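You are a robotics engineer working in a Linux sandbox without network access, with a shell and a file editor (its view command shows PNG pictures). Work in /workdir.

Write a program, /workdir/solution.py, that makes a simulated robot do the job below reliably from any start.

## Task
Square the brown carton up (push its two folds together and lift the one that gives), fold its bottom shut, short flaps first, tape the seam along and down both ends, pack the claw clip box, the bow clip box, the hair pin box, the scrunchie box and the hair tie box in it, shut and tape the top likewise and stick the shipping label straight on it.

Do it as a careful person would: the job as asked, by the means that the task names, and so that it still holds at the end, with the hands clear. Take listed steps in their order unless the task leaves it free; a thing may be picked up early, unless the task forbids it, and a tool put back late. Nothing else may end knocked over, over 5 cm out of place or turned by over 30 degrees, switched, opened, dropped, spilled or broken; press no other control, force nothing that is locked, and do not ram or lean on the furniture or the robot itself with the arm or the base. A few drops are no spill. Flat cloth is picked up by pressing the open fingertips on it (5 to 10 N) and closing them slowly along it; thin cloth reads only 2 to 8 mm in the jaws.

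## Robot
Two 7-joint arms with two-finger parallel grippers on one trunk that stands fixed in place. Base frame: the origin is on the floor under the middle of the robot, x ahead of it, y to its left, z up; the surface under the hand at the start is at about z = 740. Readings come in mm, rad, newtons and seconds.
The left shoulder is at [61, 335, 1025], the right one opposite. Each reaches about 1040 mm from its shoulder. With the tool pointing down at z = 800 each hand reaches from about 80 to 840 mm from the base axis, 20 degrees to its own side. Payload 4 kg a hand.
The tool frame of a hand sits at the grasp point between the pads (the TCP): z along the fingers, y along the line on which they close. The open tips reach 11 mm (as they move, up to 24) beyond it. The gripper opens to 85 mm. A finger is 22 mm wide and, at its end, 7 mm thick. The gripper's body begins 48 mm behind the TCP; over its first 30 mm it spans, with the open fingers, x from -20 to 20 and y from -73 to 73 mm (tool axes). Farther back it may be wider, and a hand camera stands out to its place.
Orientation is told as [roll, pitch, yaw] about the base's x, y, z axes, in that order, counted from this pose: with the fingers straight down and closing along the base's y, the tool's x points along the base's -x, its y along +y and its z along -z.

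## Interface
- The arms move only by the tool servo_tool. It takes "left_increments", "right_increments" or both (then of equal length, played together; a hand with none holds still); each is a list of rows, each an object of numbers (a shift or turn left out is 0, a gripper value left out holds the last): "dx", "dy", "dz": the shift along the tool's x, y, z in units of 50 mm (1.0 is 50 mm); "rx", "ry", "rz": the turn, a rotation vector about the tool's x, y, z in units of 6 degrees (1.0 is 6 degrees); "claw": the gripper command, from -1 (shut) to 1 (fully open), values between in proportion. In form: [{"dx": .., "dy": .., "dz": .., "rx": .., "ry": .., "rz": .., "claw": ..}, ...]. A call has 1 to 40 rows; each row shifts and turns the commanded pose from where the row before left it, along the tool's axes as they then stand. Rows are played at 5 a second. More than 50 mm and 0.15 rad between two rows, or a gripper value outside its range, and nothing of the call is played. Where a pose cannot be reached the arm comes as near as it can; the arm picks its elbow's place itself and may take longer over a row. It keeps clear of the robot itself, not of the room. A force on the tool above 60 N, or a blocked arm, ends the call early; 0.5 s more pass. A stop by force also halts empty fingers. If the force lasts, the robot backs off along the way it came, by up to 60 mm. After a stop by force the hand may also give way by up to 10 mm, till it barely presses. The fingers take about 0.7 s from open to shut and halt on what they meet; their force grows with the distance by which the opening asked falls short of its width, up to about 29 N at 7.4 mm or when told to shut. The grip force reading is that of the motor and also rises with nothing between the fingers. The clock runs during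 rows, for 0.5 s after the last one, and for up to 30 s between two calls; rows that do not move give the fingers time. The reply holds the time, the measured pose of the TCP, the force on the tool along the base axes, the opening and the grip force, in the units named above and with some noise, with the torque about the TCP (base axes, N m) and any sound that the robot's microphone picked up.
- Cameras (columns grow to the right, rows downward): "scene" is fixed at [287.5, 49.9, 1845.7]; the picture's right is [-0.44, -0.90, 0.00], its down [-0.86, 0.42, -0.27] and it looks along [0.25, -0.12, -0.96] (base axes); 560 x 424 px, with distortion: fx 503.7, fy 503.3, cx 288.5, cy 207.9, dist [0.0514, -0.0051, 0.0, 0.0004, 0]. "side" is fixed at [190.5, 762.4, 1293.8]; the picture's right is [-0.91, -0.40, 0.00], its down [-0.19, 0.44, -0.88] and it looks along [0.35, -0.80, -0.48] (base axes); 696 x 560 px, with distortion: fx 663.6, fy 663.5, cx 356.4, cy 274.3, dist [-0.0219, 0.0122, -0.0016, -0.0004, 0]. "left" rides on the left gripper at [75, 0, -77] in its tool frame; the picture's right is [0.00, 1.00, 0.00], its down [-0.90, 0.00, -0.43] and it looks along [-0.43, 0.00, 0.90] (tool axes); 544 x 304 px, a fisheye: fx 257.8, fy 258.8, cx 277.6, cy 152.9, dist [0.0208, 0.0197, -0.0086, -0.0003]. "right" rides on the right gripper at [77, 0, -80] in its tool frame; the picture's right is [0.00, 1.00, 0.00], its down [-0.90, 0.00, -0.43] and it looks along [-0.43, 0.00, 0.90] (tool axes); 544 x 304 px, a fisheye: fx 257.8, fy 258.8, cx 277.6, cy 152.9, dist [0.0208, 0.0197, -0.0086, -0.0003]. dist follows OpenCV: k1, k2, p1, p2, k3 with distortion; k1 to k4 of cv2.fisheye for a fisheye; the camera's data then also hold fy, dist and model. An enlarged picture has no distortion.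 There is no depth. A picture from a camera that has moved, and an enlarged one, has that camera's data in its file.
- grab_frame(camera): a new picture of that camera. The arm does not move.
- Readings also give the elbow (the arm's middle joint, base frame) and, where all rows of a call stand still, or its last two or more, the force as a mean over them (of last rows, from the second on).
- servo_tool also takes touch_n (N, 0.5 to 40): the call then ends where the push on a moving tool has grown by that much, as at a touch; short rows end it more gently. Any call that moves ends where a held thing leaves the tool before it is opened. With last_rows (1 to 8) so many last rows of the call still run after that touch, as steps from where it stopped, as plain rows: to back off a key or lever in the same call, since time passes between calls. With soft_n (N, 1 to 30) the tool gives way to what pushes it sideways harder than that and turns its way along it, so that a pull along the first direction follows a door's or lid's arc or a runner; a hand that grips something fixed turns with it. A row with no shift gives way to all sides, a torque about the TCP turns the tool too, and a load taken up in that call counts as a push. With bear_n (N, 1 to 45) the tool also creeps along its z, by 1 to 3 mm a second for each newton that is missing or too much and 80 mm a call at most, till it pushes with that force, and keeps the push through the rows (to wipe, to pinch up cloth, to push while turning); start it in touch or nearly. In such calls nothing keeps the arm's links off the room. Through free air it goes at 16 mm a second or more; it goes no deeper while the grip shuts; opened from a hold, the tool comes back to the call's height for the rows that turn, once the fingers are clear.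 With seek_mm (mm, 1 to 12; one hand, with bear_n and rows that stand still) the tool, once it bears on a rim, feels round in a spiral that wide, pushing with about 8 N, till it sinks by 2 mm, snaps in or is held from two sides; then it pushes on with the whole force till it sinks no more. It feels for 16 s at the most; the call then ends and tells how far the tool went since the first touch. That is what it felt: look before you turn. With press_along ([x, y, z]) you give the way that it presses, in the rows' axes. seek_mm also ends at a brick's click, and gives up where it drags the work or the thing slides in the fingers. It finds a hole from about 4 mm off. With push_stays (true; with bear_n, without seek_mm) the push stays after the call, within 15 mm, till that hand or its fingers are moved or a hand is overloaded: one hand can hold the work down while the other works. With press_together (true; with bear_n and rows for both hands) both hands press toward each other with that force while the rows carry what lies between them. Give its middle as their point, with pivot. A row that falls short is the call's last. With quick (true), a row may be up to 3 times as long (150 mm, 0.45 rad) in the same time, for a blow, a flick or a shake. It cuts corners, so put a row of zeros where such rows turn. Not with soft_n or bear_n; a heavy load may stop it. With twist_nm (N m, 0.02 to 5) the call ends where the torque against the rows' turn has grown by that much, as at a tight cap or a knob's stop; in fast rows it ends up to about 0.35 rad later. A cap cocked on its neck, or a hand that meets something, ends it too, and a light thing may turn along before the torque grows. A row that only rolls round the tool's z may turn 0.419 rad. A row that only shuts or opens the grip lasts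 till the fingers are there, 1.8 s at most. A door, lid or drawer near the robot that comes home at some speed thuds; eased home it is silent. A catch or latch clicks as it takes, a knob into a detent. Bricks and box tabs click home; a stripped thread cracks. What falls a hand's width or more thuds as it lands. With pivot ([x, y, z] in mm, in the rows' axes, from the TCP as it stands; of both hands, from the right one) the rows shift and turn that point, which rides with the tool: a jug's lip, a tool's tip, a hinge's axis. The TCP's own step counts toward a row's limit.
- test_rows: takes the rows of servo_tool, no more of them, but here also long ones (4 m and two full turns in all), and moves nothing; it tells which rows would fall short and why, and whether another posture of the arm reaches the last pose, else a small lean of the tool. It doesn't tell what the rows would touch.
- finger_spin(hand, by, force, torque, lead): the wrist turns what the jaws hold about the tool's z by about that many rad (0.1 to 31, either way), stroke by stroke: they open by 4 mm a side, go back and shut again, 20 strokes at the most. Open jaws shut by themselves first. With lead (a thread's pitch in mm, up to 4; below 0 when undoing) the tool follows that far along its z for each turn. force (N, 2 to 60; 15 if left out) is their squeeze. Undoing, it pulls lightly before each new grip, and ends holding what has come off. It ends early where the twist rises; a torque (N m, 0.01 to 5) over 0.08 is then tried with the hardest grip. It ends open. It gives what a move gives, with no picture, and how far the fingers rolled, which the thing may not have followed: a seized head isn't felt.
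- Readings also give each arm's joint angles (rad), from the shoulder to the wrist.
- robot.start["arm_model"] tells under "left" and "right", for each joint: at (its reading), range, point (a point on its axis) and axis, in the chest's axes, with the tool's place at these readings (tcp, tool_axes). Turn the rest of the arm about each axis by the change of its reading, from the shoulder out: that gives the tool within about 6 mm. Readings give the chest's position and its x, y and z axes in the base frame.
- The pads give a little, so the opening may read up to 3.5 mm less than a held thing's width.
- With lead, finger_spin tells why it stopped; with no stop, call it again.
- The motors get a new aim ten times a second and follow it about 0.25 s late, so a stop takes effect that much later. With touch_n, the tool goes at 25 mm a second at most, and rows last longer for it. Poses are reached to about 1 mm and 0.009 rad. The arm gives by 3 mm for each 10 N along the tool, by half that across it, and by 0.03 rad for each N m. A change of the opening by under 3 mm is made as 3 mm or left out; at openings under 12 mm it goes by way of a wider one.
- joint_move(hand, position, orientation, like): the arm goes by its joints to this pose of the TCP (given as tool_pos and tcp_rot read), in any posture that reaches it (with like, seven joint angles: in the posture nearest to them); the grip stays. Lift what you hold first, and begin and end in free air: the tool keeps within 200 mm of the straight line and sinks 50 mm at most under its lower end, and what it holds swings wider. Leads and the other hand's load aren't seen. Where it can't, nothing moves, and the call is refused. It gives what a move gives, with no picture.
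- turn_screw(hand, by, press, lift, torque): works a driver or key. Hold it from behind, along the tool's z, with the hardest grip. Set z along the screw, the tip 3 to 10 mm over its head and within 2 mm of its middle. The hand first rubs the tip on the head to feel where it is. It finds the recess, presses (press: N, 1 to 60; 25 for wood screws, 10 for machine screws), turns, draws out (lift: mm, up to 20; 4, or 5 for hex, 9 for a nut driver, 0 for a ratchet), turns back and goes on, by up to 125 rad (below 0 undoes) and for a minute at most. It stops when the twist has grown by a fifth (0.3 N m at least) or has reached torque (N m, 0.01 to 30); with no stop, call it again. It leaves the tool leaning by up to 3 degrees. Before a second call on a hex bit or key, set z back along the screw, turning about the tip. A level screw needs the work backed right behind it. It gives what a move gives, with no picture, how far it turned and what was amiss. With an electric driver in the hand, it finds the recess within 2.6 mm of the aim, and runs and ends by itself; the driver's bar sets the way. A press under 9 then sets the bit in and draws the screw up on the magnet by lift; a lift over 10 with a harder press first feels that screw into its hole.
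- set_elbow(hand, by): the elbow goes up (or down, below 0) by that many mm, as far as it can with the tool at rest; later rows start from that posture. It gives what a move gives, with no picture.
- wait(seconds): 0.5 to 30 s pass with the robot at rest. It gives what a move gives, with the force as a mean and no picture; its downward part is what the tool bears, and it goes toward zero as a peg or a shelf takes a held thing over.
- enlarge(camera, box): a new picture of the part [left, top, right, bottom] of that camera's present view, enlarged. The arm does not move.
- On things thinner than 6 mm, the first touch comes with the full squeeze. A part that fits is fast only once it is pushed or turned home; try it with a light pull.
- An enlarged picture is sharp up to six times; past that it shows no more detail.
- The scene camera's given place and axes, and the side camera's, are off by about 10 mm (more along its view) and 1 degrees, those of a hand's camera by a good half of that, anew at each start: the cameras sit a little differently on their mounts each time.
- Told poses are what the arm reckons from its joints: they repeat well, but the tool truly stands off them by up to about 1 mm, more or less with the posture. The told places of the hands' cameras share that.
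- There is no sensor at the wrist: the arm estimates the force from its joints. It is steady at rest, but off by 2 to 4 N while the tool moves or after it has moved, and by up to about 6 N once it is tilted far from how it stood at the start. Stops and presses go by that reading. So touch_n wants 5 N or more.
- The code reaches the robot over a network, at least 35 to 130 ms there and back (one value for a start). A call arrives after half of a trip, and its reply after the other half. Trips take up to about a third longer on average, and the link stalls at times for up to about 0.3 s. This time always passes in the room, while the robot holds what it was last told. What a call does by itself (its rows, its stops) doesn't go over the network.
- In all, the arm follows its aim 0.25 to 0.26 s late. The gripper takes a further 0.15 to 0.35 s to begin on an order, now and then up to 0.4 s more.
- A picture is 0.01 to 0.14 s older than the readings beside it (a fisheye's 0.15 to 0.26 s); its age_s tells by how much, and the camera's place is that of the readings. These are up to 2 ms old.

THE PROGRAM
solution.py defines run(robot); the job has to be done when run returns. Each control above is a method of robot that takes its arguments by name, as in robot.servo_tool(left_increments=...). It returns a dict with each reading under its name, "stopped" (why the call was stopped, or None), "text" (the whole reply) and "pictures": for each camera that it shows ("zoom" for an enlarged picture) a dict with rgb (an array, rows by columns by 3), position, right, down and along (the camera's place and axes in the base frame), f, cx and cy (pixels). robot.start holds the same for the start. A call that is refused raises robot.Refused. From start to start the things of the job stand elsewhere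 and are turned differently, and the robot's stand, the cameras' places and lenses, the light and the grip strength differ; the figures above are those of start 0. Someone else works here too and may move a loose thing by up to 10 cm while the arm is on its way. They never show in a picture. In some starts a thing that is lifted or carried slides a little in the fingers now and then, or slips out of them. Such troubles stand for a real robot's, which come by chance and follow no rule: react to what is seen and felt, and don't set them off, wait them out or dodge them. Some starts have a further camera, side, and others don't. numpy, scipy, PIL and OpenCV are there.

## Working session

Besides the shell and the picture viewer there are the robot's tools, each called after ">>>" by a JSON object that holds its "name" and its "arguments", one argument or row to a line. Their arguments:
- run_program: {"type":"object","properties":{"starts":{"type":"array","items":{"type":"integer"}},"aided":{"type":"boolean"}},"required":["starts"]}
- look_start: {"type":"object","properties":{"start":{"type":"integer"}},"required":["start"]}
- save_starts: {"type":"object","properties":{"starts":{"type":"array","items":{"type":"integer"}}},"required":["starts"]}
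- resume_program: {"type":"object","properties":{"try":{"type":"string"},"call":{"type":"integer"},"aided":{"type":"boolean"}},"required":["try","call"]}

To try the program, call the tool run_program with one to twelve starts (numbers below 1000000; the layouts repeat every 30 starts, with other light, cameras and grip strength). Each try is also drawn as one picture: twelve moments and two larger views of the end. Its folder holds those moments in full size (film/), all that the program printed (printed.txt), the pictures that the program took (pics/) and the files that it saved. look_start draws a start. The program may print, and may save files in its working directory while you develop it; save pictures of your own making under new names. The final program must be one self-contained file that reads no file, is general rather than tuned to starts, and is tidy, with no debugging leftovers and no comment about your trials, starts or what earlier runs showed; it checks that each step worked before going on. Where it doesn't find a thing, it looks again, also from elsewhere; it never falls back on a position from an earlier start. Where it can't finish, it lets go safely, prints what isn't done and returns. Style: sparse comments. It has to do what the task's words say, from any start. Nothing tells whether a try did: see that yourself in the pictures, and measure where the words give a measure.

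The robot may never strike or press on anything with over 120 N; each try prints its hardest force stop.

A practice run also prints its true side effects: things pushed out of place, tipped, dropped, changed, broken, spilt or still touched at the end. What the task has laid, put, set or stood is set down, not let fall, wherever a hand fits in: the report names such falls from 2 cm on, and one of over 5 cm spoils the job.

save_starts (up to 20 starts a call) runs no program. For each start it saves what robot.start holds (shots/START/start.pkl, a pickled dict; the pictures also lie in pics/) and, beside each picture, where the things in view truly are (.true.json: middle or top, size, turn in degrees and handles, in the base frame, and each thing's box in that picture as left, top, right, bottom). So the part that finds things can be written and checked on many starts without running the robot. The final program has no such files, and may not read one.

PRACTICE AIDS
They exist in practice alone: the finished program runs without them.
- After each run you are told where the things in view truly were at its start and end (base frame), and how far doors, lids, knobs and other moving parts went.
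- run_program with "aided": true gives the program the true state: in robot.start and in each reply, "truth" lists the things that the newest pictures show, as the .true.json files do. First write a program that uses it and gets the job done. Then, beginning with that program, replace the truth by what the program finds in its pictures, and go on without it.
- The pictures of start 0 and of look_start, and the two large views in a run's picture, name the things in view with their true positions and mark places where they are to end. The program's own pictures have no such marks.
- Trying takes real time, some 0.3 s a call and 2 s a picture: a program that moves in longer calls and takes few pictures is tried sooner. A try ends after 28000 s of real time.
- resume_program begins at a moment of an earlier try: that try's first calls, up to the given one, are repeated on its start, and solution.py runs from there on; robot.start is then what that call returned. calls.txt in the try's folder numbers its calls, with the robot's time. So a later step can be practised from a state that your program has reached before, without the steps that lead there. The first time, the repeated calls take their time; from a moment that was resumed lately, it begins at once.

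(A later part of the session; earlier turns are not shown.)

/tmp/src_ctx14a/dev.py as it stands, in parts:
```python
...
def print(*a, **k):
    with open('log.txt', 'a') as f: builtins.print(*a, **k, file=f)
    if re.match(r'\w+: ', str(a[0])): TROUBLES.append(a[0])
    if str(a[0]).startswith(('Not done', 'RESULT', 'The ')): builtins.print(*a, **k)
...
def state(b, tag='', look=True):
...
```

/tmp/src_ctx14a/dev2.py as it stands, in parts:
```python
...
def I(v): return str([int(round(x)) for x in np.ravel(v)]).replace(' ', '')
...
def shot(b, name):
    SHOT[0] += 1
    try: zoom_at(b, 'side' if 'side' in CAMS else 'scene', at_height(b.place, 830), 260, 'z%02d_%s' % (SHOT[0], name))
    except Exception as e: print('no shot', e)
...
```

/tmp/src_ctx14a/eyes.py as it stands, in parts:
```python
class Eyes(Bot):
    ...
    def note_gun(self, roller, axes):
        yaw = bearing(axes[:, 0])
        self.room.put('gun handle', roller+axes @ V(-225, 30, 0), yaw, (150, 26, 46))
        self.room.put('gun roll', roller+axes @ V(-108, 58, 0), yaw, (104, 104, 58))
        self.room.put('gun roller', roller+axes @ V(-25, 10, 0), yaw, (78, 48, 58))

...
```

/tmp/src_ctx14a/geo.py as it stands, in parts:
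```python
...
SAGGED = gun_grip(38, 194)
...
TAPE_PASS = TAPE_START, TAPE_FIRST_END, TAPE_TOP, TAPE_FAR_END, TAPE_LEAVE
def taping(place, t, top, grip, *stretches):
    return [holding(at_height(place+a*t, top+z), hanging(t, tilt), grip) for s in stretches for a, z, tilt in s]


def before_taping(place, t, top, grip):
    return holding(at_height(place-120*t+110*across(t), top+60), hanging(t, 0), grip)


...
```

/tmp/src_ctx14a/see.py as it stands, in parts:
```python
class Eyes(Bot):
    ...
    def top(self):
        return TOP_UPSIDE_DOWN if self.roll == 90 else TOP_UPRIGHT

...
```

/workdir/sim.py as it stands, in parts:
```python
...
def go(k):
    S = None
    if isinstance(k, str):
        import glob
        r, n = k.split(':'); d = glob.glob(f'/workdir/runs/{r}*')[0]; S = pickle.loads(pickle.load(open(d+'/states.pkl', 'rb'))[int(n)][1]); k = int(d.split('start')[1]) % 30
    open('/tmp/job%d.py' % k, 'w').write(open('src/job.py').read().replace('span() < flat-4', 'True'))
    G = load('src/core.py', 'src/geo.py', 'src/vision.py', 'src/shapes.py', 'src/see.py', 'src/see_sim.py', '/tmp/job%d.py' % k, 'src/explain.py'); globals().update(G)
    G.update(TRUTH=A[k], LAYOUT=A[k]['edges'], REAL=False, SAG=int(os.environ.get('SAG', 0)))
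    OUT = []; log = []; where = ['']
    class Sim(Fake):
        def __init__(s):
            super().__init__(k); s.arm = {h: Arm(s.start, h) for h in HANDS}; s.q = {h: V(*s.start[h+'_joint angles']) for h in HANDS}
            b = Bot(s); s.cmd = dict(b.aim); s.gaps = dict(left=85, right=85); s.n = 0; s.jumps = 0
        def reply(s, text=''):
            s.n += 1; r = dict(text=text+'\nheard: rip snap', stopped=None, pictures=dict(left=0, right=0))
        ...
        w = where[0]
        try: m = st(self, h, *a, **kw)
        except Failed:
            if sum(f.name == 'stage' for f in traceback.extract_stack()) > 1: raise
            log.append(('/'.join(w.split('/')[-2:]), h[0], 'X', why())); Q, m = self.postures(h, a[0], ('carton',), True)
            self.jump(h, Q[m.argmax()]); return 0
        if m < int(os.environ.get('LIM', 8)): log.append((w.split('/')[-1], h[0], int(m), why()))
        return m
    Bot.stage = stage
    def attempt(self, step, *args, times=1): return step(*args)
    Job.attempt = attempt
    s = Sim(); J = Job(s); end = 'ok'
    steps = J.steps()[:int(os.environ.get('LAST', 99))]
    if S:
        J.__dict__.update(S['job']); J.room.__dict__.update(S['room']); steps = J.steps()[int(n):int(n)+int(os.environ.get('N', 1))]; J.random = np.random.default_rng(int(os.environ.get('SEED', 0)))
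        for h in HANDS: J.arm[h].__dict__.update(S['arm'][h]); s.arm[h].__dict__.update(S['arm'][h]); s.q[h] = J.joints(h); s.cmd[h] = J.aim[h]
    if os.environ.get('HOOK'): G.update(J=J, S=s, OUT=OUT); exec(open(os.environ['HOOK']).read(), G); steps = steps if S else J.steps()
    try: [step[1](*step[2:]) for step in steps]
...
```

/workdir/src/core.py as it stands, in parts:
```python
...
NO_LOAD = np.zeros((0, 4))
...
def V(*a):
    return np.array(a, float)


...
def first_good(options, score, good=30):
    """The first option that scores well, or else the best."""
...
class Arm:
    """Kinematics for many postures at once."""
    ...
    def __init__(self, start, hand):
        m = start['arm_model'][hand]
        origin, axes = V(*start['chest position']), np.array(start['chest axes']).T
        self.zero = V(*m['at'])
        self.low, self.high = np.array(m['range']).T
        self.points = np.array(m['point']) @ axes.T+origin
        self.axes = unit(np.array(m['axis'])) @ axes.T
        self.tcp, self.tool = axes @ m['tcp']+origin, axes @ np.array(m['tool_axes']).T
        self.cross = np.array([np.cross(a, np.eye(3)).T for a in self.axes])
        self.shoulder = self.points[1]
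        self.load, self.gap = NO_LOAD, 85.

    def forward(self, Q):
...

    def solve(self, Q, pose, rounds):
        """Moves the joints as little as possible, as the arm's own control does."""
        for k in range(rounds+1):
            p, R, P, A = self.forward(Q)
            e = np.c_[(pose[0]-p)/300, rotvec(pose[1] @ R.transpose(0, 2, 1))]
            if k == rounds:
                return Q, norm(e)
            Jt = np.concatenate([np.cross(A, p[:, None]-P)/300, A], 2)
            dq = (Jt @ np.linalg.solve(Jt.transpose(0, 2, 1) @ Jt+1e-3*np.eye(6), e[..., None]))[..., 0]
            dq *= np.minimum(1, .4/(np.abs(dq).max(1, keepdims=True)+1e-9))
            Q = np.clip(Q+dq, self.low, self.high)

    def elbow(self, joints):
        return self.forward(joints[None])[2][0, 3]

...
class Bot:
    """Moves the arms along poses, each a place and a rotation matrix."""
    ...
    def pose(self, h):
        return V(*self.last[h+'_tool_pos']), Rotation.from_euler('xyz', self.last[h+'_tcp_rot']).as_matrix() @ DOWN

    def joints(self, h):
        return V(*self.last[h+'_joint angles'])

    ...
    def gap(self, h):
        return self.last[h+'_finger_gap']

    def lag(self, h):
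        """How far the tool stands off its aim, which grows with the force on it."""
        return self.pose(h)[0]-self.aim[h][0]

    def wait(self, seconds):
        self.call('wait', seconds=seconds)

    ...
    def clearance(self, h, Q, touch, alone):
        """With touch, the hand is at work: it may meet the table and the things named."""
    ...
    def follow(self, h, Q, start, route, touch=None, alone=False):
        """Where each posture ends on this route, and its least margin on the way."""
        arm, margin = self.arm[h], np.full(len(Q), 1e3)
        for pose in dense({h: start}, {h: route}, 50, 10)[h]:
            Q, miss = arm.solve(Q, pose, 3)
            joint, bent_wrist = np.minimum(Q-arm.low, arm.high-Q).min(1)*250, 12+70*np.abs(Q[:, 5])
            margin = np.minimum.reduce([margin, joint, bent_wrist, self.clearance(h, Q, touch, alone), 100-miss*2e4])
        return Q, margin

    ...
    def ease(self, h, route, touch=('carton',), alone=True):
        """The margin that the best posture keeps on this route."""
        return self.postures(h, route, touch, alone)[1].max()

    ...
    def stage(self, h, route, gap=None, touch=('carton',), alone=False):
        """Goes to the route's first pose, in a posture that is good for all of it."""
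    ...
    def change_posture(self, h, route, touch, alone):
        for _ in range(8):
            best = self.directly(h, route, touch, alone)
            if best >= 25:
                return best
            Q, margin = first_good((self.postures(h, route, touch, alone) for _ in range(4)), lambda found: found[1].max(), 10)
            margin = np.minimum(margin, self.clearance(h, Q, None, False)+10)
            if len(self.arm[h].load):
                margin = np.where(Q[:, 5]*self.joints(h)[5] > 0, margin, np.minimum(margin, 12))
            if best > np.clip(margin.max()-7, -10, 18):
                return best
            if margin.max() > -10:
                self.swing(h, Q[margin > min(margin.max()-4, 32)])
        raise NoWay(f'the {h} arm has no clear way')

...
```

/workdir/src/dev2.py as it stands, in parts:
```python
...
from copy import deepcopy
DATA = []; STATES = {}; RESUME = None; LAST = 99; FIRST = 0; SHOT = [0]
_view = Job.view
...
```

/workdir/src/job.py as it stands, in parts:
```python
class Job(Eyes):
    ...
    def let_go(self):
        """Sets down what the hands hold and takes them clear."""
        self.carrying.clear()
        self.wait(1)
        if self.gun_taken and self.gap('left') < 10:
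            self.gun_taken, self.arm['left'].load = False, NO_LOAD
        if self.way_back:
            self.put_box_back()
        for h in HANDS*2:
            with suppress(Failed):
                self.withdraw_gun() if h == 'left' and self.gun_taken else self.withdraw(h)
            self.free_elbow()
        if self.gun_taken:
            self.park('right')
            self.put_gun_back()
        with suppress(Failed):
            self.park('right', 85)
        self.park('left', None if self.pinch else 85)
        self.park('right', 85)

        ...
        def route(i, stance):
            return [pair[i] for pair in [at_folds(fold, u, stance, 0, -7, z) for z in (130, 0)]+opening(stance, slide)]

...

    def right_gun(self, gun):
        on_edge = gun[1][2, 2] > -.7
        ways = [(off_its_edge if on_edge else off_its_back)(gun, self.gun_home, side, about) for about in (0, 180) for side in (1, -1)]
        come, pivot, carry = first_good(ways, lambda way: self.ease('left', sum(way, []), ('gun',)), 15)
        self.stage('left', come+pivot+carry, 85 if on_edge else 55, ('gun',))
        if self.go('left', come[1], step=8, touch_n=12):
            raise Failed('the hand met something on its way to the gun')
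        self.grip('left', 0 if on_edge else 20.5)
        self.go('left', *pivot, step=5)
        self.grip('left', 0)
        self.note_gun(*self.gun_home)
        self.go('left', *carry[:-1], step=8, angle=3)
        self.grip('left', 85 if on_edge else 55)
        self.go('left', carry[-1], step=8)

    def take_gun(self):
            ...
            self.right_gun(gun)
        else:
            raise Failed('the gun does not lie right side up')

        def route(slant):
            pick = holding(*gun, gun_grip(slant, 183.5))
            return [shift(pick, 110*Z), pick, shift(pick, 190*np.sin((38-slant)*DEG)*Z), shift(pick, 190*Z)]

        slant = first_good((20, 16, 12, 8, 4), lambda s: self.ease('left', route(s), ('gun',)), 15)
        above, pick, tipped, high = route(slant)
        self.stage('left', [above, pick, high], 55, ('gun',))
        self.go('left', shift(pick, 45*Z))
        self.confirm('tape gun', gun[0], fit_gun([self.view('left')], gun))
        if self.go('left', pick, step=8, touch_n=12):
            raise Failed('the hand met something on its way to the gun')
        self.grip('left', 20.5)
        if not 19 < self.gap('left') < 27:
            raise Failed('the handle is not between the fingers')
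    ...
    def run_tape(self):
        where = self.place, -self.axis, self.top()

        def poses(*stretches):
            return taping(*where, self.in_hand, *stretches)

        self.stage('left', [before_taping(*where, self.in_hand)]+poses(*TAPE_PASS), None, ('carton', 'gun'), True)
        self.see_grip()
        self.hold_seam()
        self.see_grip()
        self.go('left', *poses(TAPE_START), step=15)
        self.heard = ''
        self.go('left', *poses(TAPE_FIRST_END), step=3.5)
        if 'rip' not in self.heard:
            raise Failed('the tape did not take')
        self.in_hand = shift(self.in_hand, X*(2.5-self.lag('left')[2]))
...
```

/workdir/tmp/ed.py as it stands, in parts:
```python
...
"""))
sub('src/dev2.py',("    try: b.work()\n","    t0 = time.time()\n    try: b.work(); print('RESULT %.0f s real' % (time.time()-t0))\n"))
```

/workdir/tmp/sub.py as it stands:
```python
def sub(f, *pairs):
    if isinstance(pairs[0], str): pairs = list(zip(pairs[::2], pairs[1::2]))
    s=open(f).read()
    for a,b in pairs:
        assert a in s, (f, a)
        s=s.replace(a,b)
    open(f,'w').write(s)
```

```bash
cd /workdir && cat > tmp/e.py <<'EOF'
from sub import sub
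sub('src/core.py', '''        self.load, self.gap = NO_LOAD, 85.
''', '''        self.load, self.gap, self.bend = NO_LOAD, 85., 0
''', '''    def solve(self, Q, pose, rounds):
        """Moves the joints as little as possible, as the arm's own control does."""
        for k in range(rounds+1):
            p, R, P, A = self.forward(Q)
''', '''    def motion(self, Q):
        """The tool's pose, and how it moves with each joint."""
        p, R, P, A = self.forward(Q)
        return p, R, np.concatenate([np.cross(A, p[:, None]-P)/300, A], 2)

    def solve(self, Q, pose, rounds):
        """Moves the joints as little as possible, as the arm's own control does."""
        for k in range(rounds+1):
            p, R, Jt = self.motion(Q)
''', '''            Jt = np.concatenate([np.cross(A, p[:, None]-P)/300, A], 2)
''', '', '''    def elbow(self, joints):
''', '''    def comfort(self, Q):
        """The margin from the joints' ends, from singular postures, and from a wrist that is straight or bent to the wrong side."""
        ends, agility = np.minimum(Q-self.low, self.high-Q).min(1), np.linalg.svd(self.motion(Q)[2], compute_uv=False)[:, -1]
        return np.minimum.reduce([250*ends, 400*agility-25, 12+70*np.abs(Q[:, 5])*(self.bend*Q[:, 5] >= 0)])

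    def elbow(self, joints):
''', '''            joint, bent_wrist = np.minimum(Q-arm.low, arm.high-Q).min(1)*250, 12+70*np.abs(Q[:, 5])
            margin = np.minimum.reduce([margin, joint, bent_wrist, self.clearance(h, Q, touch, alone), 100-miss*2e4])
''', '''            margin = np.minimum.reduce([margin, arm.comfort(Q), self.clearance(h, Q, touch, alone), 100-miss*2e4])
''', '''            if len(self.arm[h].load):
                margin = np.where(Q[:, 5]*self.joints(h)[5] > 0, margin, np.minimum(margin, 12))
''', '')
sub('src/job.py', '''        if self.gun_taken and self.gap('left') < 10:
            self.gun_taken, self.arm['left'].load = False, NO_LOAD
''', '''        if not self.gun_taken or self.gap('left') < 10:
            self.note_empty_hand()
''', '''        self.gun_taken, self.arm['left'].load = False, NO_LOAD
        self.note_gun(*self.gun_home)
''', '''        self.note_empty_hand()
        self.note_gun(*self.gun_home)
''', '''    def right_gun(self, gun):
''', '''    def note_empty_hand(self):
        self.gun_taken, self.arm['left'].load, self.arm['left'].bend = False, NO_LOAD, 0

    def tape_route(self, grip):
        where = self.place, -self.axis, self.top()
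        return [before_taping(*where, grip)]+taping(*where, grip, *TAPE_PASS)

    def right_gun(self, gun):
''', '''        slant = first_good((20, 16, 12, 8, 4), lambda s: self.ease('left', route(s), ('gun',)), 15)
''', '''        def ease(bend):
            self.arm['left'].bend = bend
            picking = max(self.ease('left', route(s), ('gun',)) for s in (16, 4))
            return min(picking, self.ease('left', self.tape_route(SAGGED), ('carton', 'gun')))

        self.arm['left'].bend = first_good(np.copysign(1, self.joints('left')[5])*V(1, -1), ease, 25)
        slant = first_good((20, 16, 12, 8, 4), lambda s: self.ease('left', route(s), ('gun',)), 15)
''', '''        self.stage('left', [before_taping(*where, self.in_hand)]+poses(*TAPE_PASS), None, ('carton', 'gun'), True)
''', '''        self.stage('left', self.tape_route(self.in_hand), None, ('carton', 'gun'), True)
''')
sub('src/dev2.py', 'DATA = []; STATES', 'Arm.bend = 0\nDATA = []; STATES')
sub('sim.py', 'Bot.stage = stage\n', 'Bot.stage = stage; Arm.bend = 0\n')
EOF
PYTHONPATH=tmp python3 tmp/e.py; cat src/explain.py; (python3 sim.py > tmp/sim14a.txt 2>&1 &) 
cat > exp/pf1.py <<'EOF'

_play4 = Bot.play
def _pf_play(self, paths, gaps, **o):
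    if len(paths) == 2 and len(paths['left']) > 33 and sys._getframe(2).f_code.co_name == 'push_folds':
        n = len(paths['left'])
        for k in [(0, 14)]+[(k, k+2) for k in range(14, 30, 2)]:
            try: _play4(self, {h: p[k[0]:k[1]] for h, p in paths.items()}, gaps, **o)
            finally:
                self.wait(.5); state(self, 'row %d' % k[1]); print('   ', I(self.pose('right')[0]), I(self.lag('right')), I(self.lag('left')))
                if k[1] in (20, 24): shot(self, 'r%d' % k[1])
        return
    return _play4(self, paths, gaps, **o)
Bot.play = _pf_play
Job.attempt = lambda self, step, *a: print('RESULT once', suppress_all(self.push_folds)) or True
def suppress_all(step, *a):
    try: step(*a)
    except Failed as e: return str(e)
EOF
python3 build.py real resume=086_start186:1:15 LAST=2 add=exp/pf1.py; sed -n 76,104p src/geo.py
```

```text
def explain(b, h, route, touch=('carton',), alone=False):
    Q, m = b.postures(h, route, touch, alone); q = Q[m.argmax()][None]; arm = b.arm[h]; worst = (1e9,)
    P = dense({h: route[0]}, {h: route}, 50, 10)[h]
    for k, pose in enumerate(P):
        q, miss = arm.solve(q, pose, 3); j = np.minimum(q-arm.low, arm.high-q)[0]*250; B, r = arm.balls(q); B = B[0]
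        c = [(j.min(), 'j%d' % (j.argmin()+1)), (100-miss[0]*2e4, 'miss')]
        for n in list(b.room.boxes)+['table', 'wall']:
            rm = Room(); rm.boxes = {n: b.room.boxes[n]} if n in b.room.boxes else {}; rm.wall = b.room.wall if n == 'wall' else -1e4
            d = rm.distance(B, () if n == 'table' else ('table',))-r; d[7] = 1e3; d[8:] += 15
            if n == 'table' or n.split()[0] in touch: d[8:] = 1e3
            if n.split()[0] in touch: d[5:] = 1e3
            c.append((d.min(), '%s/ball%d' % (n, d.argmin())))
        if len(b.reserved): c.append((min((norm(B[:7]-x[:3])-x[3]-r[:7]).min() for x in b.reserved), 'space/ball%d' % np.min([norm(B[:7]-x[:3])-x[3]-r[:7] for x in b.reserved], 0).argmin()))
        c.append((b.clearance(h, q, touch, alone)[0]+.1, 'self'))
        w = min(c)
        if w[0] < worst[0]-.1 and worst[0] > -15: worst = (w[0], w[1], '%d/%d' % (k, len(P)))
    return '[%.0f %s @%s]' % worst
/workdir/runs/086_start186 t 138.0
78 138.0 s wait
79 138.1 s grab_frame



def turning(start, end, h, tilt, slope, side):
    """One hand's poses that come to an end wall, carry the carton from start to end, and leave it.

    Start and end hold a place, the long axis and a roll: 0 lying, 90 bottom up, 180 lying again, 270 upright.
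    """
    (a, u, roll), (b, w, next_roll) = start, end

    def pose(k, half, raised=0.):
        rolled = (next_roll-roll)*k
        axis = turn(Z, wrap(bearing(w)-bearing(u))*k) @ u
        bottom = turn(axis, -roll-rolled) @ -across(axis)
        height = (HIGH/2+FLAP*(bottom[2] > 0))*abs(bottom[2])+(SHORT/2+1.75)*norm(bottom[:2])
        middle = at_height(a+(b-a)*k, TABLE+height+raised)-20*(next_roll == 270)*bottom
        n = axis if h == 'left' else -axis
        return touching(middle-n*half, -n, lean(n, turn(axis, tilt-rolled) @ Z, slope) @ turn(Z, side), 56)

    def over(k):
        return shift(pose(k, 150), Z*(1000-pose(k, 150)[0][2]))

    hold, lift = LONG/2-3.25, 1.5+7*(next_roll != roll)
    return ([over(0), pose(0, 135), pose(0, 118)],
            [pose(0, hold)]+[pose(k, hold, lift) for k in np.linspace(0, 1, 19)]+[pose(1, hold, -1)],
            [pose(1, 113), pose(1, 135), over(1)])


def at_short_flaps(place, t, top, angle):
    return [on_flap(at_height(place, top-6)-n*LONG/2, n, angle, lean(n, Z, np.interp(angle, (20, 90), (92, 72)))) for n in (-t, t)]
```

>>> {"name": "resume_program", "arguments": {
  "try": "086_start186",
  "call": 79,
  "aided": true
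}}

```text
start 186: the program ran to its end; ended at 187 s after 45 calls; force stops 0; side effects: none; picture: runs/090_start186/film.png
truly, at the start (base frame, mm): brown carton middle [460.0, 4.0, 742.0], turned -62.0 degrees; claw clip box middle [458.0, -417.0, 761.0], turned 47.0 degrees; brown carton inside top [425.0, -14.0, 818.0], turned -62.0 degrees; bow clip box middle [529.0, -349.0, 757.0], turned 42.0 degrees; hair pin box middle [504.0, -468.0, 754.0], turned 43.0 degrees; scrunchie box middle [607.0, -419.0, 761.0], turned 49.0 degrees; hair tie box middle [550.0, -512.0, 758.0], turned 46.0 degrees; shipping label middle [502.0, 393.0, 815.0], turned -65.0 degrees; brown carton left top flap middle [517.0, 68.0, 748.0], turned to 0.0 degrees (shut 90.0, open 0.0); brown carton front top flap middle [535.0, 43.0, 742.0], turned to 0.0 degrees (shut 90.0, open 0.0); brown carton left wall middle [446.0, 31.0, 748.0], turned to 2.0 degrees (shut 90.0, open 0.0); blue tape gun middle [440.0, 233.0, 769.0], turned 4.0 degrees; carton leaflet middle [773.0, 50.0, 873.0], turned -86.0 degrees; white order tray middle [539.0, -430.0, 747.0], turned 45.0 degrees; brown carton left bottom flap middle [376.0, -6.0, 748.0], turned to 0.0 degrees (shut 90.0, open 0.0); brown carton back top flap middle [604.0, -90.0, 751.0], turned to 0.0 degrees (shut 90.0, open 0.0)
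truly, at the end (base frame, mm): brown carton middle [472.0, -39.0, 742.0], turned -90.0 degrees; claw clip box middle [458.0, -417.0, 761.0], turned 47.0 degrees; brown carton inside top [432.0, -39.0, 818.0], turned -90.0 degrees; bow clip box middle [529.0, -349.0, 757.0], turned 42.0 degrees; hair pin box middle [504.0, -468.0, 754.0], turned 43.0 degrees; scrunchie box middle [607.0, -419.0, 761.0], turned 49.0 degrees; hair tie box middle [550.0, -512.0, 758.0], turned 46.0 degrees; shipping label middle [502.0, 393.0, 815.0], turned -65.0 degrees; brown carton left wall middle [472.0, 11.0, 795.0], turned to 41.5 degrees (shut 90.0, open 0.0); brown carton left bottom flap middle [392.0, 12.0, 795.0], turned to -0.0 degrees (shut 90.0, open 0.0); brown carton left top flap middle [552.0, 11.0, 795.0], turned to -0.0 degrees (shut 90.0, open 0.0); brown carton back wall middle [471.0, -151.0, 845.0], turned to 138.5 degrees (shut 90.0, open 0.0); blue tape gun middle [440.0, 233.0, 769.0], turned 4.0 degrees; brown carton right wall middle [471.0, -202.0, 792.0], turned to 41.5 degrees (shut 90.0, open 0.0); brown carton front bottom flap middle [388.0, -38.0, 742.0], turned to 0.1 degrees (shut 90.0, open 0.0); brown carton back bottom flap middle [387.0, -151.0, 845.0], turned to -0.0 degrees (shut 90.0, open 0.0)
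truly, parts that move: brown carton left top flap turns from 90 (shut) to 0 (open) degrees: 0 at the start, 0 to 0 on the way, -0 at the end; brown carton front top flap turns from 90 (shut) to 0 (open) degrees: 0 at the start, 0 to 0 on the way, 0 at the end; brown carton left wall turns from 90 (shut) to 0 (open) degrees: 2 at the start, 2 to 97.3 on the way, 41.5 at the end; brown carton left bottom flap turns from 90 (shut) to 0 (open) degrees: 0 at the start, 0 to 0 on the way, -0 at the end; brown carton back top flap turns from 90 (shut) to 0 (open) degrees: 0 at the start, 0 to 0 on the way, -0 at the end; brown carton front bottom flap turns from 90 (shut) to 0 (open) degrees: 0 at the start, 0 to 0.1 on the way, 0.1 at the end; brown carton back wall turns from 90 (shut) to 0 (open) degrees: 178 at the start, 82.7 to 178 on the way, 138.5 at the end; brown carton right wall turns from 90 (shut) to 0 (open) degrees: 2 at the start, 2 to 97.3 on the way, 41.5 at the end
RESULT once None
RESULT 68 s real, 0 troubles:
```

```bash
cd /workdir && cut -c1-200 runs/090*/log.txt; ls runs/090*/; sed -n 1,75p src/geo.py
```

```text
#1 square the carton up t=139
    confirm carton [4,-1,0] 0.98
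row 14 t=165 l[-1,15,3] r[0,-11,8] bw=127 lw=53 rw=53 | c[472,-24,742] y-90 t0
    [470,-227,884] [0,-5,5] [1,10,0]
row 16 t=167 l[-2,15,3] r[1,-13,13] bw=121 lw=59 rw=59 | c[472,-27,742] y-90 t0
    [470,-217,893] [0,-5,6] [1,10,1]
row 18 t=169 l[-1,13,2] r[0,-12,14] bw=114 lw=66 rw=66 | c[472,-32,742] y-90 t0
    [470,-205,901] [0,-5,8] [0,9,0]
row 20 t=172 l[-1,12,0] r[-2,-10,15] bw=108 lw=72 rw=72 | c[472,-35,742] y-90 t0
    [470,-192,908] [0,-4,9] [1,9,-1]
row 22 t=174 l[-1,2,-1] r[0,-1,4] bw=95 lw=85 rw=85 | c[471,-47,742] y-90 t0
    [469,-177,903] [-1,-1,0] [0,2,1]
row 24 t=176 l[-1,1,-1] r[0,-1,0] bw=88 lw=92 rw=92 | c[471,-48,742] y-90 t0
    [469,-161,904] [-1,1,0] [0,1,1]
row 26 t=178 l[-1,3,-2] r[-1,-5,1] bw=83 lw=97 rw=97 | c[472,-50,743] y-90 t0
    [470,-148,904] [0,-2,0] [0,3,0]
row 28 t=180 l[-1,-1,0] r[-1,0,0] bw=90 lw=90 rw=90 | c[471,-48,742] y-90 t0
    [469,-167,904] [-1,0,1] [0,1,1]
row 30 t=182 l[-2,0,-1] r[0,0,0] bw=98 lw=82 rw=82 | c[472,-48,742] y-90 t0
    [469,-187,901] [-1,0,1] [0,1,0]
push_folds t=187 l[0,-1,-1] r[-2,0,0] bw=138 lw=42 rw=42 | c[472,-39,742] y-90 t0
RESULT once None
RESULT 68 s real, 0 troubles: 
calls.txt
data.pkl
elbow.txt
film
film.png
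log.txt
pics
printed.txt
solution.py
states.pkl
z01_r20.pkl
z01_r20.png
z02_r24.pkl
z02_r24.png


LONG, SHORT, HIGH, FLAP, FLAT = 213.5, 153.5, 95., 73., 357.
TOP_UPSIDE_DOWN, TOP_UPRIGHT = TABLE+FLAP+HIGH+1, TABLE+HIGH
GUN_AXIS, LABEL_HEIGHT, TRAY_FLOOR = TABLE+29, TABLE+75, TABLE+4
BOXES = {'claw clip box': V(85, 46, 34), 'bow clip box': V(80, 50, 26), 'hair pin box': V(70, 36, 20),
         'scrunchie box': V(54, 54, 34), 'hair tie box': V(75, 40, 28)}
# Two stacks in the middle, clear of the short flaps' swing: how far aside, at what height, and whether held by its length.
PACKING = {'claw clip box': (-27, TABLE+4), 'bow clip box': (-28, TABLE+38), 'hair pin box': (38, TABLE+7.5, True),
           'scrunchie box': (42, TABLE+27.5), 'hair tie box': (-4, TABLE+64)}


def lean(n, r, deg):
    """Fingers toward n, the hand standing back along r by deg, its camera on the outer side."""
    c, s = np.cos(deg*DEG), np.sin(deg*DEG)
    return frame(n*c-r*s, -n*s-r*c)


def touching(point, normal, R, gap=0.):
    """The pose in which the fingertips just meet a face."""
    return at_tip(point+normal*(10*abs(R[:, 0] @ normal)+(gap/2+6)*abs(R[:, 1] @ normal)), R, gap)


def on_flap(hinge, inward, angle, R, out=55):
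    c, s = np.cos(angle*DEG), np.sin(angle*DEG)
    normal = Z*s-inward*c
    return touching(hinge+out*(Z*c+inward*s)+2*normal, normal, R)


def viewpoint(target, along, distance, up):
    """The tool pose whose camera looks at the target, with up at the picture's top."""
    R = frame(along, up) @ turn(Y, 25.5)
    return target-unit(along)*distance-R @ V(76, 0, -78), R


def lifted(pair, height):
    return [shift(pose, height*Z) for pose in pair]


STANCES = [(side, outward) for outward in (0, 10, 20) for side in (1, -1)]


def beside_fold(u, side, outward):
    return turn(u, -outward) @ frame(-Z, side*across(u))


def sliding(start, end, reach, side):
    """One hand's poses that press on the flat carton and take it from one place and yaw to another."""

    def pose(k, height):
        u = heading(start[1]+k*wrap(end[1]-start[1]))
        return at_tip(start[0]+k*(end[0]-start[0])+reach*u+height*Z, beside_fold(u, side, 0))

    return [pose(0, 150), pose(0, 20), *[pose(k, 3) for k in np.linspace(0, 1, 7)], pose(1, 150)]


def at_folds(fold, u, stance, angle, press, height=0.):
    """Both hands on the flat carton's folds while the right one rises by angle.

    They start leaning outward, so that the edges of their tips push between the two layers.
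    """
    v, upright = across(u), beside_fold(u, *stance)
    fold = fold+Z*stance[1]*.17
    diagonal = (210+147*np.cos(angle*DEG))*u+147*np.sin(angle*DEG)*Z
    back = np.interp(angle, (60, 90), (15, 38))
    over = turn(v, np.interp(angle, (24, 50, 90), (15, -12, -21)))
    left, right = turn(v, -back) @ upright, over @ upright
    depth = np.interp(angle, (24, 50), (1.5-height, 12))
    return [at_tip(fold+(press-7)*u+(7*np.sin(back*DEG)+np.interp(angle, (24, 50), (height, 1.2)))*Z, left),
            at_tip(fold+diagonal+5*Z+7*over @ u-press*unit(diagonal)+depth*right[:, 2], right)]


def at_right_wall(fold, u, angle, stance):
    c, s = np.cos(angle*DEG), np.sin(angle*DEG)
    return at_tip(fold+(216+max(147*c, 127*c))*u+(127*s+3)*Z, beside_fold(u, *stance))
```

```bash
cd /workdir && sleep 420; cat tmp/sim14a.txt | cut -c1-260
```

```text
 0 ok calls 520 jumps 96 spot [490. -70.] 48 
 1 ok calls 564 jumps 116 spot [ 470. -110.] 60 
 2 ok calls 561 jumps 110 spot [470. -90.] 60 FLIP:run_tape270:-0.1:0.5 FLIP:run_tape270:0.3:-0.5
 3 ok calls 559 jumps 109 spot [ 480. -110.] 56 
 4 ok calls 525 jumps 98 spot [ 490. -110.] 56 
 5 ok calls 548 jumps 118 spot [490. -20.] 48 
 6 ok calls 561 jumps 118 spot [480. -50.] 48 
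 7 ok calls 538 jumps 108 spot [500.   0.] 44 
 8 ok calls 575 jumps 130 spot [490.  10.] 40 
 9 ok calls 572 jumps 121 spot [490. -50.] 48 FLIP:run_tape270:0.2:-0.8 FLIP:put_gun_back270:-0.3:0.3
10 ok calls 559 jumps 113 spot [490. -60.] 52 
11 ok calls 568 jumps 121 spot [520.  10.] 44 
12 ok calls 561 jumps 117 spot [ 510. -120.] 56 
13 ok calls 535 jumps 110 spot [480. -40.] 48 
14 ok calls 575 jumps 129 spot [500. -30.] 44 FLIP:run_tape270:0.4:-0.2 FLIP:put_gun_back270:-0.8:0.0
15 ok calls 568 jumps 114 spot [ 480. -120.] 60 
16 ok calls 542 jumps 110 spot [490. -10.] 48 FLIP:run_tape270:0.3:-0.3 FLIP:put_gun_back270:-0.2:0.4
17 ok calls 556 jumps 120 spot [480. -40.] 52 
18 ok calls 542 jumps 111 spot [500. -30.] 44 
19 ok calls 565 jumps 117 spot [500. -90.] 52 
20 ok calls 580 jumps 131 spot [520. -90.] 52 
21 ok calls 527 jumps 101 spot [490. -40.] 56 
22 ok calls 549 jumps 105 spot [480. -90.] 52 
23 ok calls 525 jumps 91 spot [ 480. -130.] 60 
```

```bash
cd /workdir && cat src/vision.py src/shapes.py
```

```text
# Hue and its tolerance, least and most strength of colour, all told from the grey that goes with the table's wood.
COLOURS = {'grey': (0, 360, -1, .15), 'white': (0, 360, -1, .15), 'wood': (8, 25, .15, .4), 'card': (5, 11, .4, 9), 'tape': (2, 11, .75, 9),
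           'blue': (182, 14, .25, 9), 'claw clip box': (233, 25, .17, 9), 'bow clip box': (-53, 25, .15, 9),
           'hair pin box': (156, 14, .25, 9), 'scrunchie box': (22, 8, .5, 9), 'hair tie box': (118, 22, .14, 9)}
MAP_CORNER, MAP_CELL = V(120, -860, 0), 3.
MAP = MAP_CORNER+MAP_CELL*np.moveaxis(np.mgrid[:340, :560, :1][..., 0], 0, -1)


def block(x, y, z):
    return V(*[(a, b, c) for a in x for b in y for c in z])


def cuboid(size):
    return block(*np.outer(size, (-.5, .5)))


def drum(x, y, radius, z):
    return V(*[(x+radius*np.cos(a), y+radius*np.sin(a), c) for a in np.arange(32)*np.pi/16 for c in z])


def ramp(x, width):
    return np.clip(.5+x/width, 0, 1)


class View:
    """A hand camera's picture, the rays of its pixels and their colours."""

    def __init__(self, picture, pose, gap):
        self.rgb, self.pose, self.gap = picture['rgb'], pose, gap
        self.told = picture['position'], np.column_stack([picture[k] for k in ('right', 'down', 'along')])
        self.focus, self.centre, self.bend = V(picture['f'], picture['fy']), V(picture['cx'], picture['cy']), V(*picture['dist'])
        self.local = self.unbend(np.dstack(np.indices(self.rgb.shape[:2])[::-1]))
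        r, g, b = np.log(cv2.GaussianBlur(np.float32(self.rgb), (0, 0), .8)+3).transpose(2, 0, 1)
        self.light, self.tint = (r+g+b)/3, r-b+1j*(g-(r+b)/2)
        self.bright = ramp(self.light-np.percentile(self.light, 80)+.5, .3)
        self.settle(np.zeros(6), 0, 30)

    def unbend(self, pixels):
        d = (pixels-self.centre)/self.focus
        angles = np.linspace(0, 1.3, 200)
        r = norm(d)[..., None]+1e-9
        angle = np.interp(r, angles*np.polyval([*self.bend[::-1], 1], angles**2), angles)
        return np.concatenate([d/r*np.sin(angle), np.cos(angle)], -1)

    def mounted(self, error):
        p, R = self.told
        return p+R @ error[:3], R @ Rotation.from_rotvec(error[3:]*DEG).as_matrix()

    def settle(self, error, wood, margin=3):
        """Takes the error of the camera's mount and the tint of the wood into account."""
        self.place, self.axes = self.mounted(error)
        self.rays = np.float32(self.local @ self.axes.T)
        colour = self.tint-wood+(.28+.04j)
        self.hue, self.strength = np.angle(colour)/DEG, np.abs(colour)
        half, (p, R) = self.gap/2, self.pose
        finger = block((-11, 11), (half, half+13), (-20, tip_reach(self.gap))), np.r_[block((-14, 14), (half, half+25), [-18]), block((-20, 20), (0, half/5+62), [-55])]
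        self.clear = self.outside([p+(part*(1, side, 1)) @ R.T for part in finger for side in (1, -1)], self.rays) > margin
        self.clear &= self.light > 2.5

    def within(self, low, high):
        """The same view, without what lies beyond the table's corners."""
        part = copy(self)
        spots = (self.place+self.rays*(TABLE-self.place[2])/np.minimum(self.rays[..., 2:], -.01))[..., :2]
        part.clear = self.clear & np.all((spots > low[:2]+8) & (spots < high[:2]-8), -1)
        return part

    def outside(self, parts, rays):
        """How many pixels each ray passes outside of these convex parts."""
        nearest = np.inf
        for part in parts:
            d = unit(part-self.place)
            flat = d @ frame(d.mean(0), self.axes[:, 0]+.3*self.axes[:, 1])
            rim = d[cv2.convexHull(np.float32(flat[:, :2]/flat[:, 2:]), returnPoints=False)[:, 0]]
            normals = np.cross(np.roll(rim, -1, 0), rim)
            nearest = np.minimum(nearest, (np.float32(unit(normals)) @ rays.reshape(-1, 3).T).max(0))
        return self.focus[0]*nearest.reshape(rays.shape[:-1])

    def share(self, *colours):
        total = np.zeros(self.hue.shape)
        for colour in colours:
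            hue, tolerance, least, most = COLOURS[colour]
            total += np.minimum.reduce([ramp(tolerance-np.abs(wrap(self.hue-hue)), 6), ramp(self.strength-least, .1),
                                        ramp(most-self.strength, .1), self.bright+(colour != 'white')])
        return np.minimum(total, 1)

    def pixels(self, P):
        d = (P-self.place) @ self.axes
        r = norm(d[..., :2])[..., None]+1e-9
        angle = np.minimum(np.arctan2(r, d[..., 2:]), 1.3)
        return np.float32(self.centre+self.focus*d[..., :2]/r*angle*np.polyval([*self.bend[::-1], 1], angle**2))

    def sample(self, image, P):
        return cv2.remap(np.float32(image), self.pixels(P).reshape(len(P), -1, 2), None, cv2.INTER_LINEAR).reshape(P.shape[:-1])


def wood_tint(views):
    """On the table, the wood's tint lies between that of grey things and that of card."""
    spots = MAP[100:220:4, 110:430:4]+TABLE*Z
    tints = np.concatenate([(v.sample(v.tint.real, spots)+1j*v.sample(v.tint.imag, spots))[v.sample(v.clear, spots) == 1] for v in views])
    tints = tints[np.abs(tints.real-np.median(tints.real)) < .1]
    return np.median(tints.real)+1j*np.median(tints.imag)


def chart(views, z, *colours):
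    """A map of how much of these colours the views show at the height z."""
    total = weight = 0
    for v in views:
        steep = v.clear*np.maximum(-v.rays[..., 2], 0)**4
        total, weight = total+v.sample(v.share(*colours)*steep, MAP+z*Z), weight+v.sample(steep, MAP+z*Z)
    return total/(weight+.005)


def patches(mask):
    """The area, middle, yaw and width of each patch on a map."""
    mask = cv2.morphologyEx(cv2.morphologyEx(np.uint8(mask), cv2.MORPH_CLOSE, np.ones((3, 3))), cv2.MORPH_OPEN, np.ones((3, 3)))
    found = []
    for outline in cv2.findContours(mask, cv2.RETR_EXTERNAL, cv2.CHAIN_APPROX_SIMPLE)[0]:
        a, b, c, _ = MAP_CORNER+MAP_CELL*np.c_[cv2.boxPoints(cv2.minAreaRect(outline))[:, ::-1], np.zeros(4)]
        found.append((cv2.contourArea(outline)*MAP_CELL**2, (a+c)/2, bearing(max(a-b, c-b, key=norm)), min(norm(a-b), norm(c-b))))
    return found


def largest(views, z, *colours):
    found = patches(chart(views, z, *colours) > .5)
    if not found:
        raise Failed(f'no {colours[0]} in sight')
    return max(found, key=lambda patch: patch[0])


def fit(views, layers, model, guess, spread, warp=None):
    """Moves a model until its outlines lie on those in the views; also tells how well they agree.

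    The model gives convex parts for each layer; a layer names its own colours and those that surely aren't its.
    """
    sheets = []
    for v in views:
        for k, (own, foreign) in enumerate(layers):
            seen = v.share(*own)
            sheets.append((v, k, seen, v.clear & (seen+v.share(*foreign) > .6)))

    def outside(x, all_rays):
        parts = model(x)
        return [v.outside(warp(x, v, parts[k]) if warp else parts[k], rays) for (v, k, _, _), rays in zip(sheets, all_rays)]

    def near_outlines(x, width):
        step, picked = max(1, int(width/2)), []
        thinned, size = np.s_[::step, ::step], 2*int(2.5*width/step)+1
        for (v, _, seen, known), far in zip(sheets, outside(x, [s[0].rays[thinned] for s in sheets])):
            band = (cv2.morphologyEx(np.uint8(far < .7), cv2.MORPH_GRADIENT, np.ones((size, size))) > 0) & known[thinned]
            skip = band.sum()//1500+1
            picked.append((v.rays[thinned][band][::skip], seen[thinned][band][::skip], np.full(band.sum(), step*skip**.5)[::skip]))
        rays, seen, weights = zip(*picked)
        return rays, np.concatenate(seen), np.concatenate(weights)

    def misfit(x, rays, seen, width):
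        return .5-.5*np.tanh(np.concatenate(outside(x, rays))/width)-seen

    x = guess = V(*guess)
    for width in (10, 10, 5, 2.5, 1.2):
        rays, seen, weights = near_outlines(x, width)
        for _ in range(4):
            costs = V(*[np.r_[misfit(y, rays, seen, width)*weights/(3*width**.5), (y-guess)/spread] for y in [x, *(x+.05*np.eye(len(x)))]])
            step = np.linalg.lstsq((costs[1:]-costs[0]).T/.05, costs[0], rcond=None)[0]
            x = x-step/max(1, np.abs(step).max()/(2*width))
    rays, seen, _ = near_outlines(x, 2.4)
    far = np.concatenate(outside(x, rays))
    wrong = np.abs((far < 0)-seen)[np.abs(far) > 2]
    return x, 1-(wrong.sum()+20)/(len(wrong)+40)


ANY = tuple(COLOURS)
ON_TABLE, FALLEN, TUMBLED = V(99, 99, .01, .01, .01, 30), V(99, 99, 1, .6, .6, 30), V(99, 99, 30, 20, 20, 30)
IN_FINGERS = V(30, .7, 30, .5, 6, .5)
OPEN = np.zeros(4)
GOOD = .82


def carton_parts(place, yaw, roll, shear, flaps):
    """Flaps holds the angles of the short and the long pair on the side that is being worked on."""
    side, walls, parts = V(np.cos(shear*DEG), 0, np.sin(shear*DEG)), [], []
    bottom, top = (flaps, OPEN) if roll < 180 else (OPEN+90, flaps)
    for k, sign in enumerate((-1, 1, -1, 1)):
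        along, half, hinge, out, middle = (side, 75, 41.7, np.cross(Y, side), 105*X) if k < 2 else (X, 105, 45.5, Z, 75*side)
        out, middle = sign*out, sign*(middle+1.75*out)
        walls.append(middle+cuboid((2*half+1.7, 2*hinge, 3.5)) @ V(along, Y, out))
        for end, angle in ((-Y, bottom[k]*DEG), (Y, top[k]*DEG)):
            c, s = np.cos(angle), np.sin(angle)
            parts.append(middle+hinge*end+block((3-half, half-3), (0, 75.7), (-1.75, 1.75)) @ V(along, c*end-s*out, s*end+c*out))
    height = {90: 121, 270: 47.5}.get(roll, 3.5+75*side[2])
    R = turn(Z, yaw) @ turn(X, -roll)
    return [at_height(place, TABLE+height)+part @ R.T for part in [np.concatenate(walls)]+parts]


def fit_carton(views, place, axis, roll, shear, flaps):
    x, agree = fit(views, [(('card',), ('grey', 'wood', 'blue'))], lambda x: [carton_parts(x, x[2], roll, x[3], x[4:])],
                   (*place[:2], bearing(axis), shear, *flaps), V(99, 99, 30, 1.5 if roll else 30, 5, 5, 10, 10))
    return (at_height(x, TABLE), heading(x[2]), roll, x[3], x[4:]), agree*(x[3] < 120)


def search_carton(views, place, axis, rolls, shear, flaps):
    yield fit_carton(views, place, axis, rolls[0], shear, flaps)
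    _, middle, yaw, _ = largest(views, TABLE+1.2*shear, 'card')
    for roll in dict.fromkeys(rolls):
        shapes = [(angle, OPEN) for angle in (2, 35, 65, 88)] if roll == 0 else [(88, OPEN)]
        if roll % 180:
            shapes += [(88, V(90, 90, angle, angle)) for angle in (0, 50, 90)]
            shapes.sort(key=lambda shape: norm(shape[1]-flaps))
        for shape in shapes:
            for turned in (0, wrap(yaw-bearing(axis), 90)):
                yield fit_carton(views, middle, turn(Z, turned) @ axis, roll, *shape)


def fit_mount(views):
    """Finds how a camera sits on its mount, and the flat carton with it, from the carton's outline."""

    def remounted(x, view, parts):
        p, R = view.mounted(x[3:])
        return [view.place+(part-p) @ R @ view.axes.T for part in parts]

    _, middle, yaw, _ = largest(views, TABLE, 'card')
    return fit(views, [(('card',), ANY)], lambda x: [carton_parts(x, x[2], 0, 2, OPEN)],
               (*middle[:2], wrap(yaw+90, 180)-90, *[0]*6), V(99, 99, 30, 8, 8, 12, .8, .8, .8), remounted)


def fit_body(views, layers, parts, pose, spread=ON_TABLE, axes=np.eye(3)):
    """Spread tells how far the pose may shift along these axes and turn about them."""

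    def moved(x):
        return pose[0]+axes @ x[:3], Rotation.from_rotvec(axes @ x[3:]*DEG).as_matrix() @ pose[1]

    def model(x):
        p, R = moved(x)
        return [[p+part @ R.T for part in layer] for layer in parts]

    x, agree = fit(views, layers, model, np.zeros(6), spread)
    return moved(x), agree


def fit_box(views, name, pose, spread=ON_TABLE):
    return fit_body(views, [((name,), ANY)], [[cuboid(BOXES[name])]], pose, spread)


def fit_label(views, pose, axes=np.eye(3)):
    return fit_body(views, [(('white',), ('wood', 'card'))], [[cuboid((100, 70, .2))]], pose, ON_TABLE, axes)


GUN_HANDLE, GUN_ROLL = block((-294, -165), (19, 41), (-15, 15)), drum(-102, 56, 54.3, (-25, 25))
GUN_NOSE = np.r_[drum(0, 0, 12.5, (-25, 25)), block([-102], (2, 4), (-25, 25))]
# How the gun can come to lie: its turn about the handle, the rise of its nose, and the handle's height.
GUN_LIES = (0, 0, 29), (180, 6, 21), (-90, -25, 131), (-90, 20, 34), (90, 6, 17)


def fit_gun(views, pose, spread=ON_TABLE, axes=np.eye(3), ground='wood'):
    """The roll's outside is glossy and may mirror the ground, so it need not show its colour."""
    facing = unit(views[0].place-pose[0]-pose[1] @ GUN_ROLL.mean(0)) @ pose[1][:, 2]
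    hub, face = [drum(-102, 56, radius, [25.3*np.sign(facing)]) for radius in (37.6, 54.3)]
    parts = [[GUN_HANDLE, hub], [GUN_HANDLE, face]] if abs(facing) > .5 else [[GUN_HANDLE], [GUN_HANDLE, GUN_ROLL, GUN_NOSE]]
    layers = (('blue',), (ground, 'tape')), ((), (ground,)), (('blue', 'tape'), ())
    return fit_body(views, layers, parts+[[GUN_HANDLE, GUN_ROLL, GUN_NOSE]], pose, spread, axes)


def best_fit(fits, enough=.92):
    """The first of these fits that agrees well with the pictures, or else the best."""
    best = None, 0
    with suppress(Failed):
        for found in fits:
            best = max(best, found, key=lambda pair: pair[1])
            if best[1] > enough:
                break
    return best


def search_box(views, name, floor_at):
    _, middle, yaw, _ = largest(views, TABLE+25, name)
    for spread in (ON_TABLE, TUMBLED)[:len(views)]:
        for lying in (np.eye(3), turn(X, 90), turn(Z, 90) @ turn(Y, 90)):
            pose = at_height(middle, floor_at(middle)+np.abs(lying[2]) @ BOXES[name]/2), turn(Z, yaw) @ lying
            yield fit_box(views, name, pose, spread)


def search_gun(views):
    for over, rise, height in GUN_LIES:
        handles = [(middle, yaw+way) for area, middle, yaw, width in patches(chart(views, TABLE+height+14, 'blue') > .4)
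                   if area > 900 and width < 50 for way in (0, 180)]
        rolls = chart(views, TABLE+50, 'blue', 'tape', 'card')
        handles.sort(key=lambda h: -rolls[norm(MAP-h[0]-135*heading(h[1])) < 60].sum())
        for handle, yaw in handles[:2]:
            R = turn(Z, yaw) @ turn(Y, -rise) @ turn(X, over)
            yield fit_gun(views, (at_height(handle, TABLE+height)-R @ GUN_HANDLE.mean(0), R), FALLEN if over else ON_TABLE)


def search_label(views):
    found = [patch for patch in patches(chart(views, LABEL_HEIGHT, 'white') > .5) if patch[1][1] > 0 and 2000 < patch[0] < 12000]
    for _, middle, yaw, _ in sorted(found, key=lambda patch: abs(patch[0]-6500))[:4]:
        yield fit_label(views, (at_height(middle, LABEL_HEIGHT), turn(Z, wrap(yaw, 180))))


def table_corners(views):
    wood = cv2.morphologyEx(np.uint8(chart(views, TABLE, 'wood') > .5), cv2.MORPH_OPEN, np.ones((7, 7)))
    rows, columns = np.flatnonzero(wood.sum(1) > 40), np.flatnonzero(wood.sum(0) > 30)
    if len(rows) < 130 or len(columns) < 300:
        raise Failed('too little of the table is in sight')
    return MAP[rows[0], columns[0]], MAP[rows[-1], columns[-1]]


def find_tray(views):
    boxes = largest(views, TABLE+25, *BOXES)[1]
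    for area, middle, yaw, _ in patches(chart(views, TABLE+10, 'grey', *BOXES) > .5):
        if 34000 < area < 56000 and norm(middle-boxes) < 130:
            return middle, yaw
    raise Failed('no tray in sight')


def find_leaflet(views):
    """The leaflet's pose stands at the middle of its lower edge, with y toward its back."""
    parts = [[cuboid((420, 2, 318)) @ turn(X, -33).T+V(0, 87, 133), block((-210, 210), (0, 190), (0, 2))]]
    labels = cv2.connectedComponents(np.uint8(chart(views, TABLE, 'grey') > .6))[1]
    paper = MAP[labels == 1+np.bincount(labels.ravel(), minlength=2)[1:].argmax()]
    left, right = [paper[np.argmin(paper @ V(1, slope, 0))] for slope in (-.35, .35)]
    return fit_body(views, [(('grey',), ('wood',))], parts, (at_height((left+right)/2, TABLE), turn(Z, bearing(right-left))))


def stands_out(view, spots, aside):
    """How much the colour at each spot differs from that on both sides of it."""

    def colour(steps):
        around = spots[:, None]+np.outer(steps, aside)
        return np.stack([view.sample(image, around).mean(1) for image in (view.tint.real, view.tint.imag, view.light)], 1)

    middle = colour(np.arange(-8, 9, 2))
    return np.minimum(*[norm(middle-colour(side*np.arange(42, 59, 2))) for side in (1, -1)])
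```

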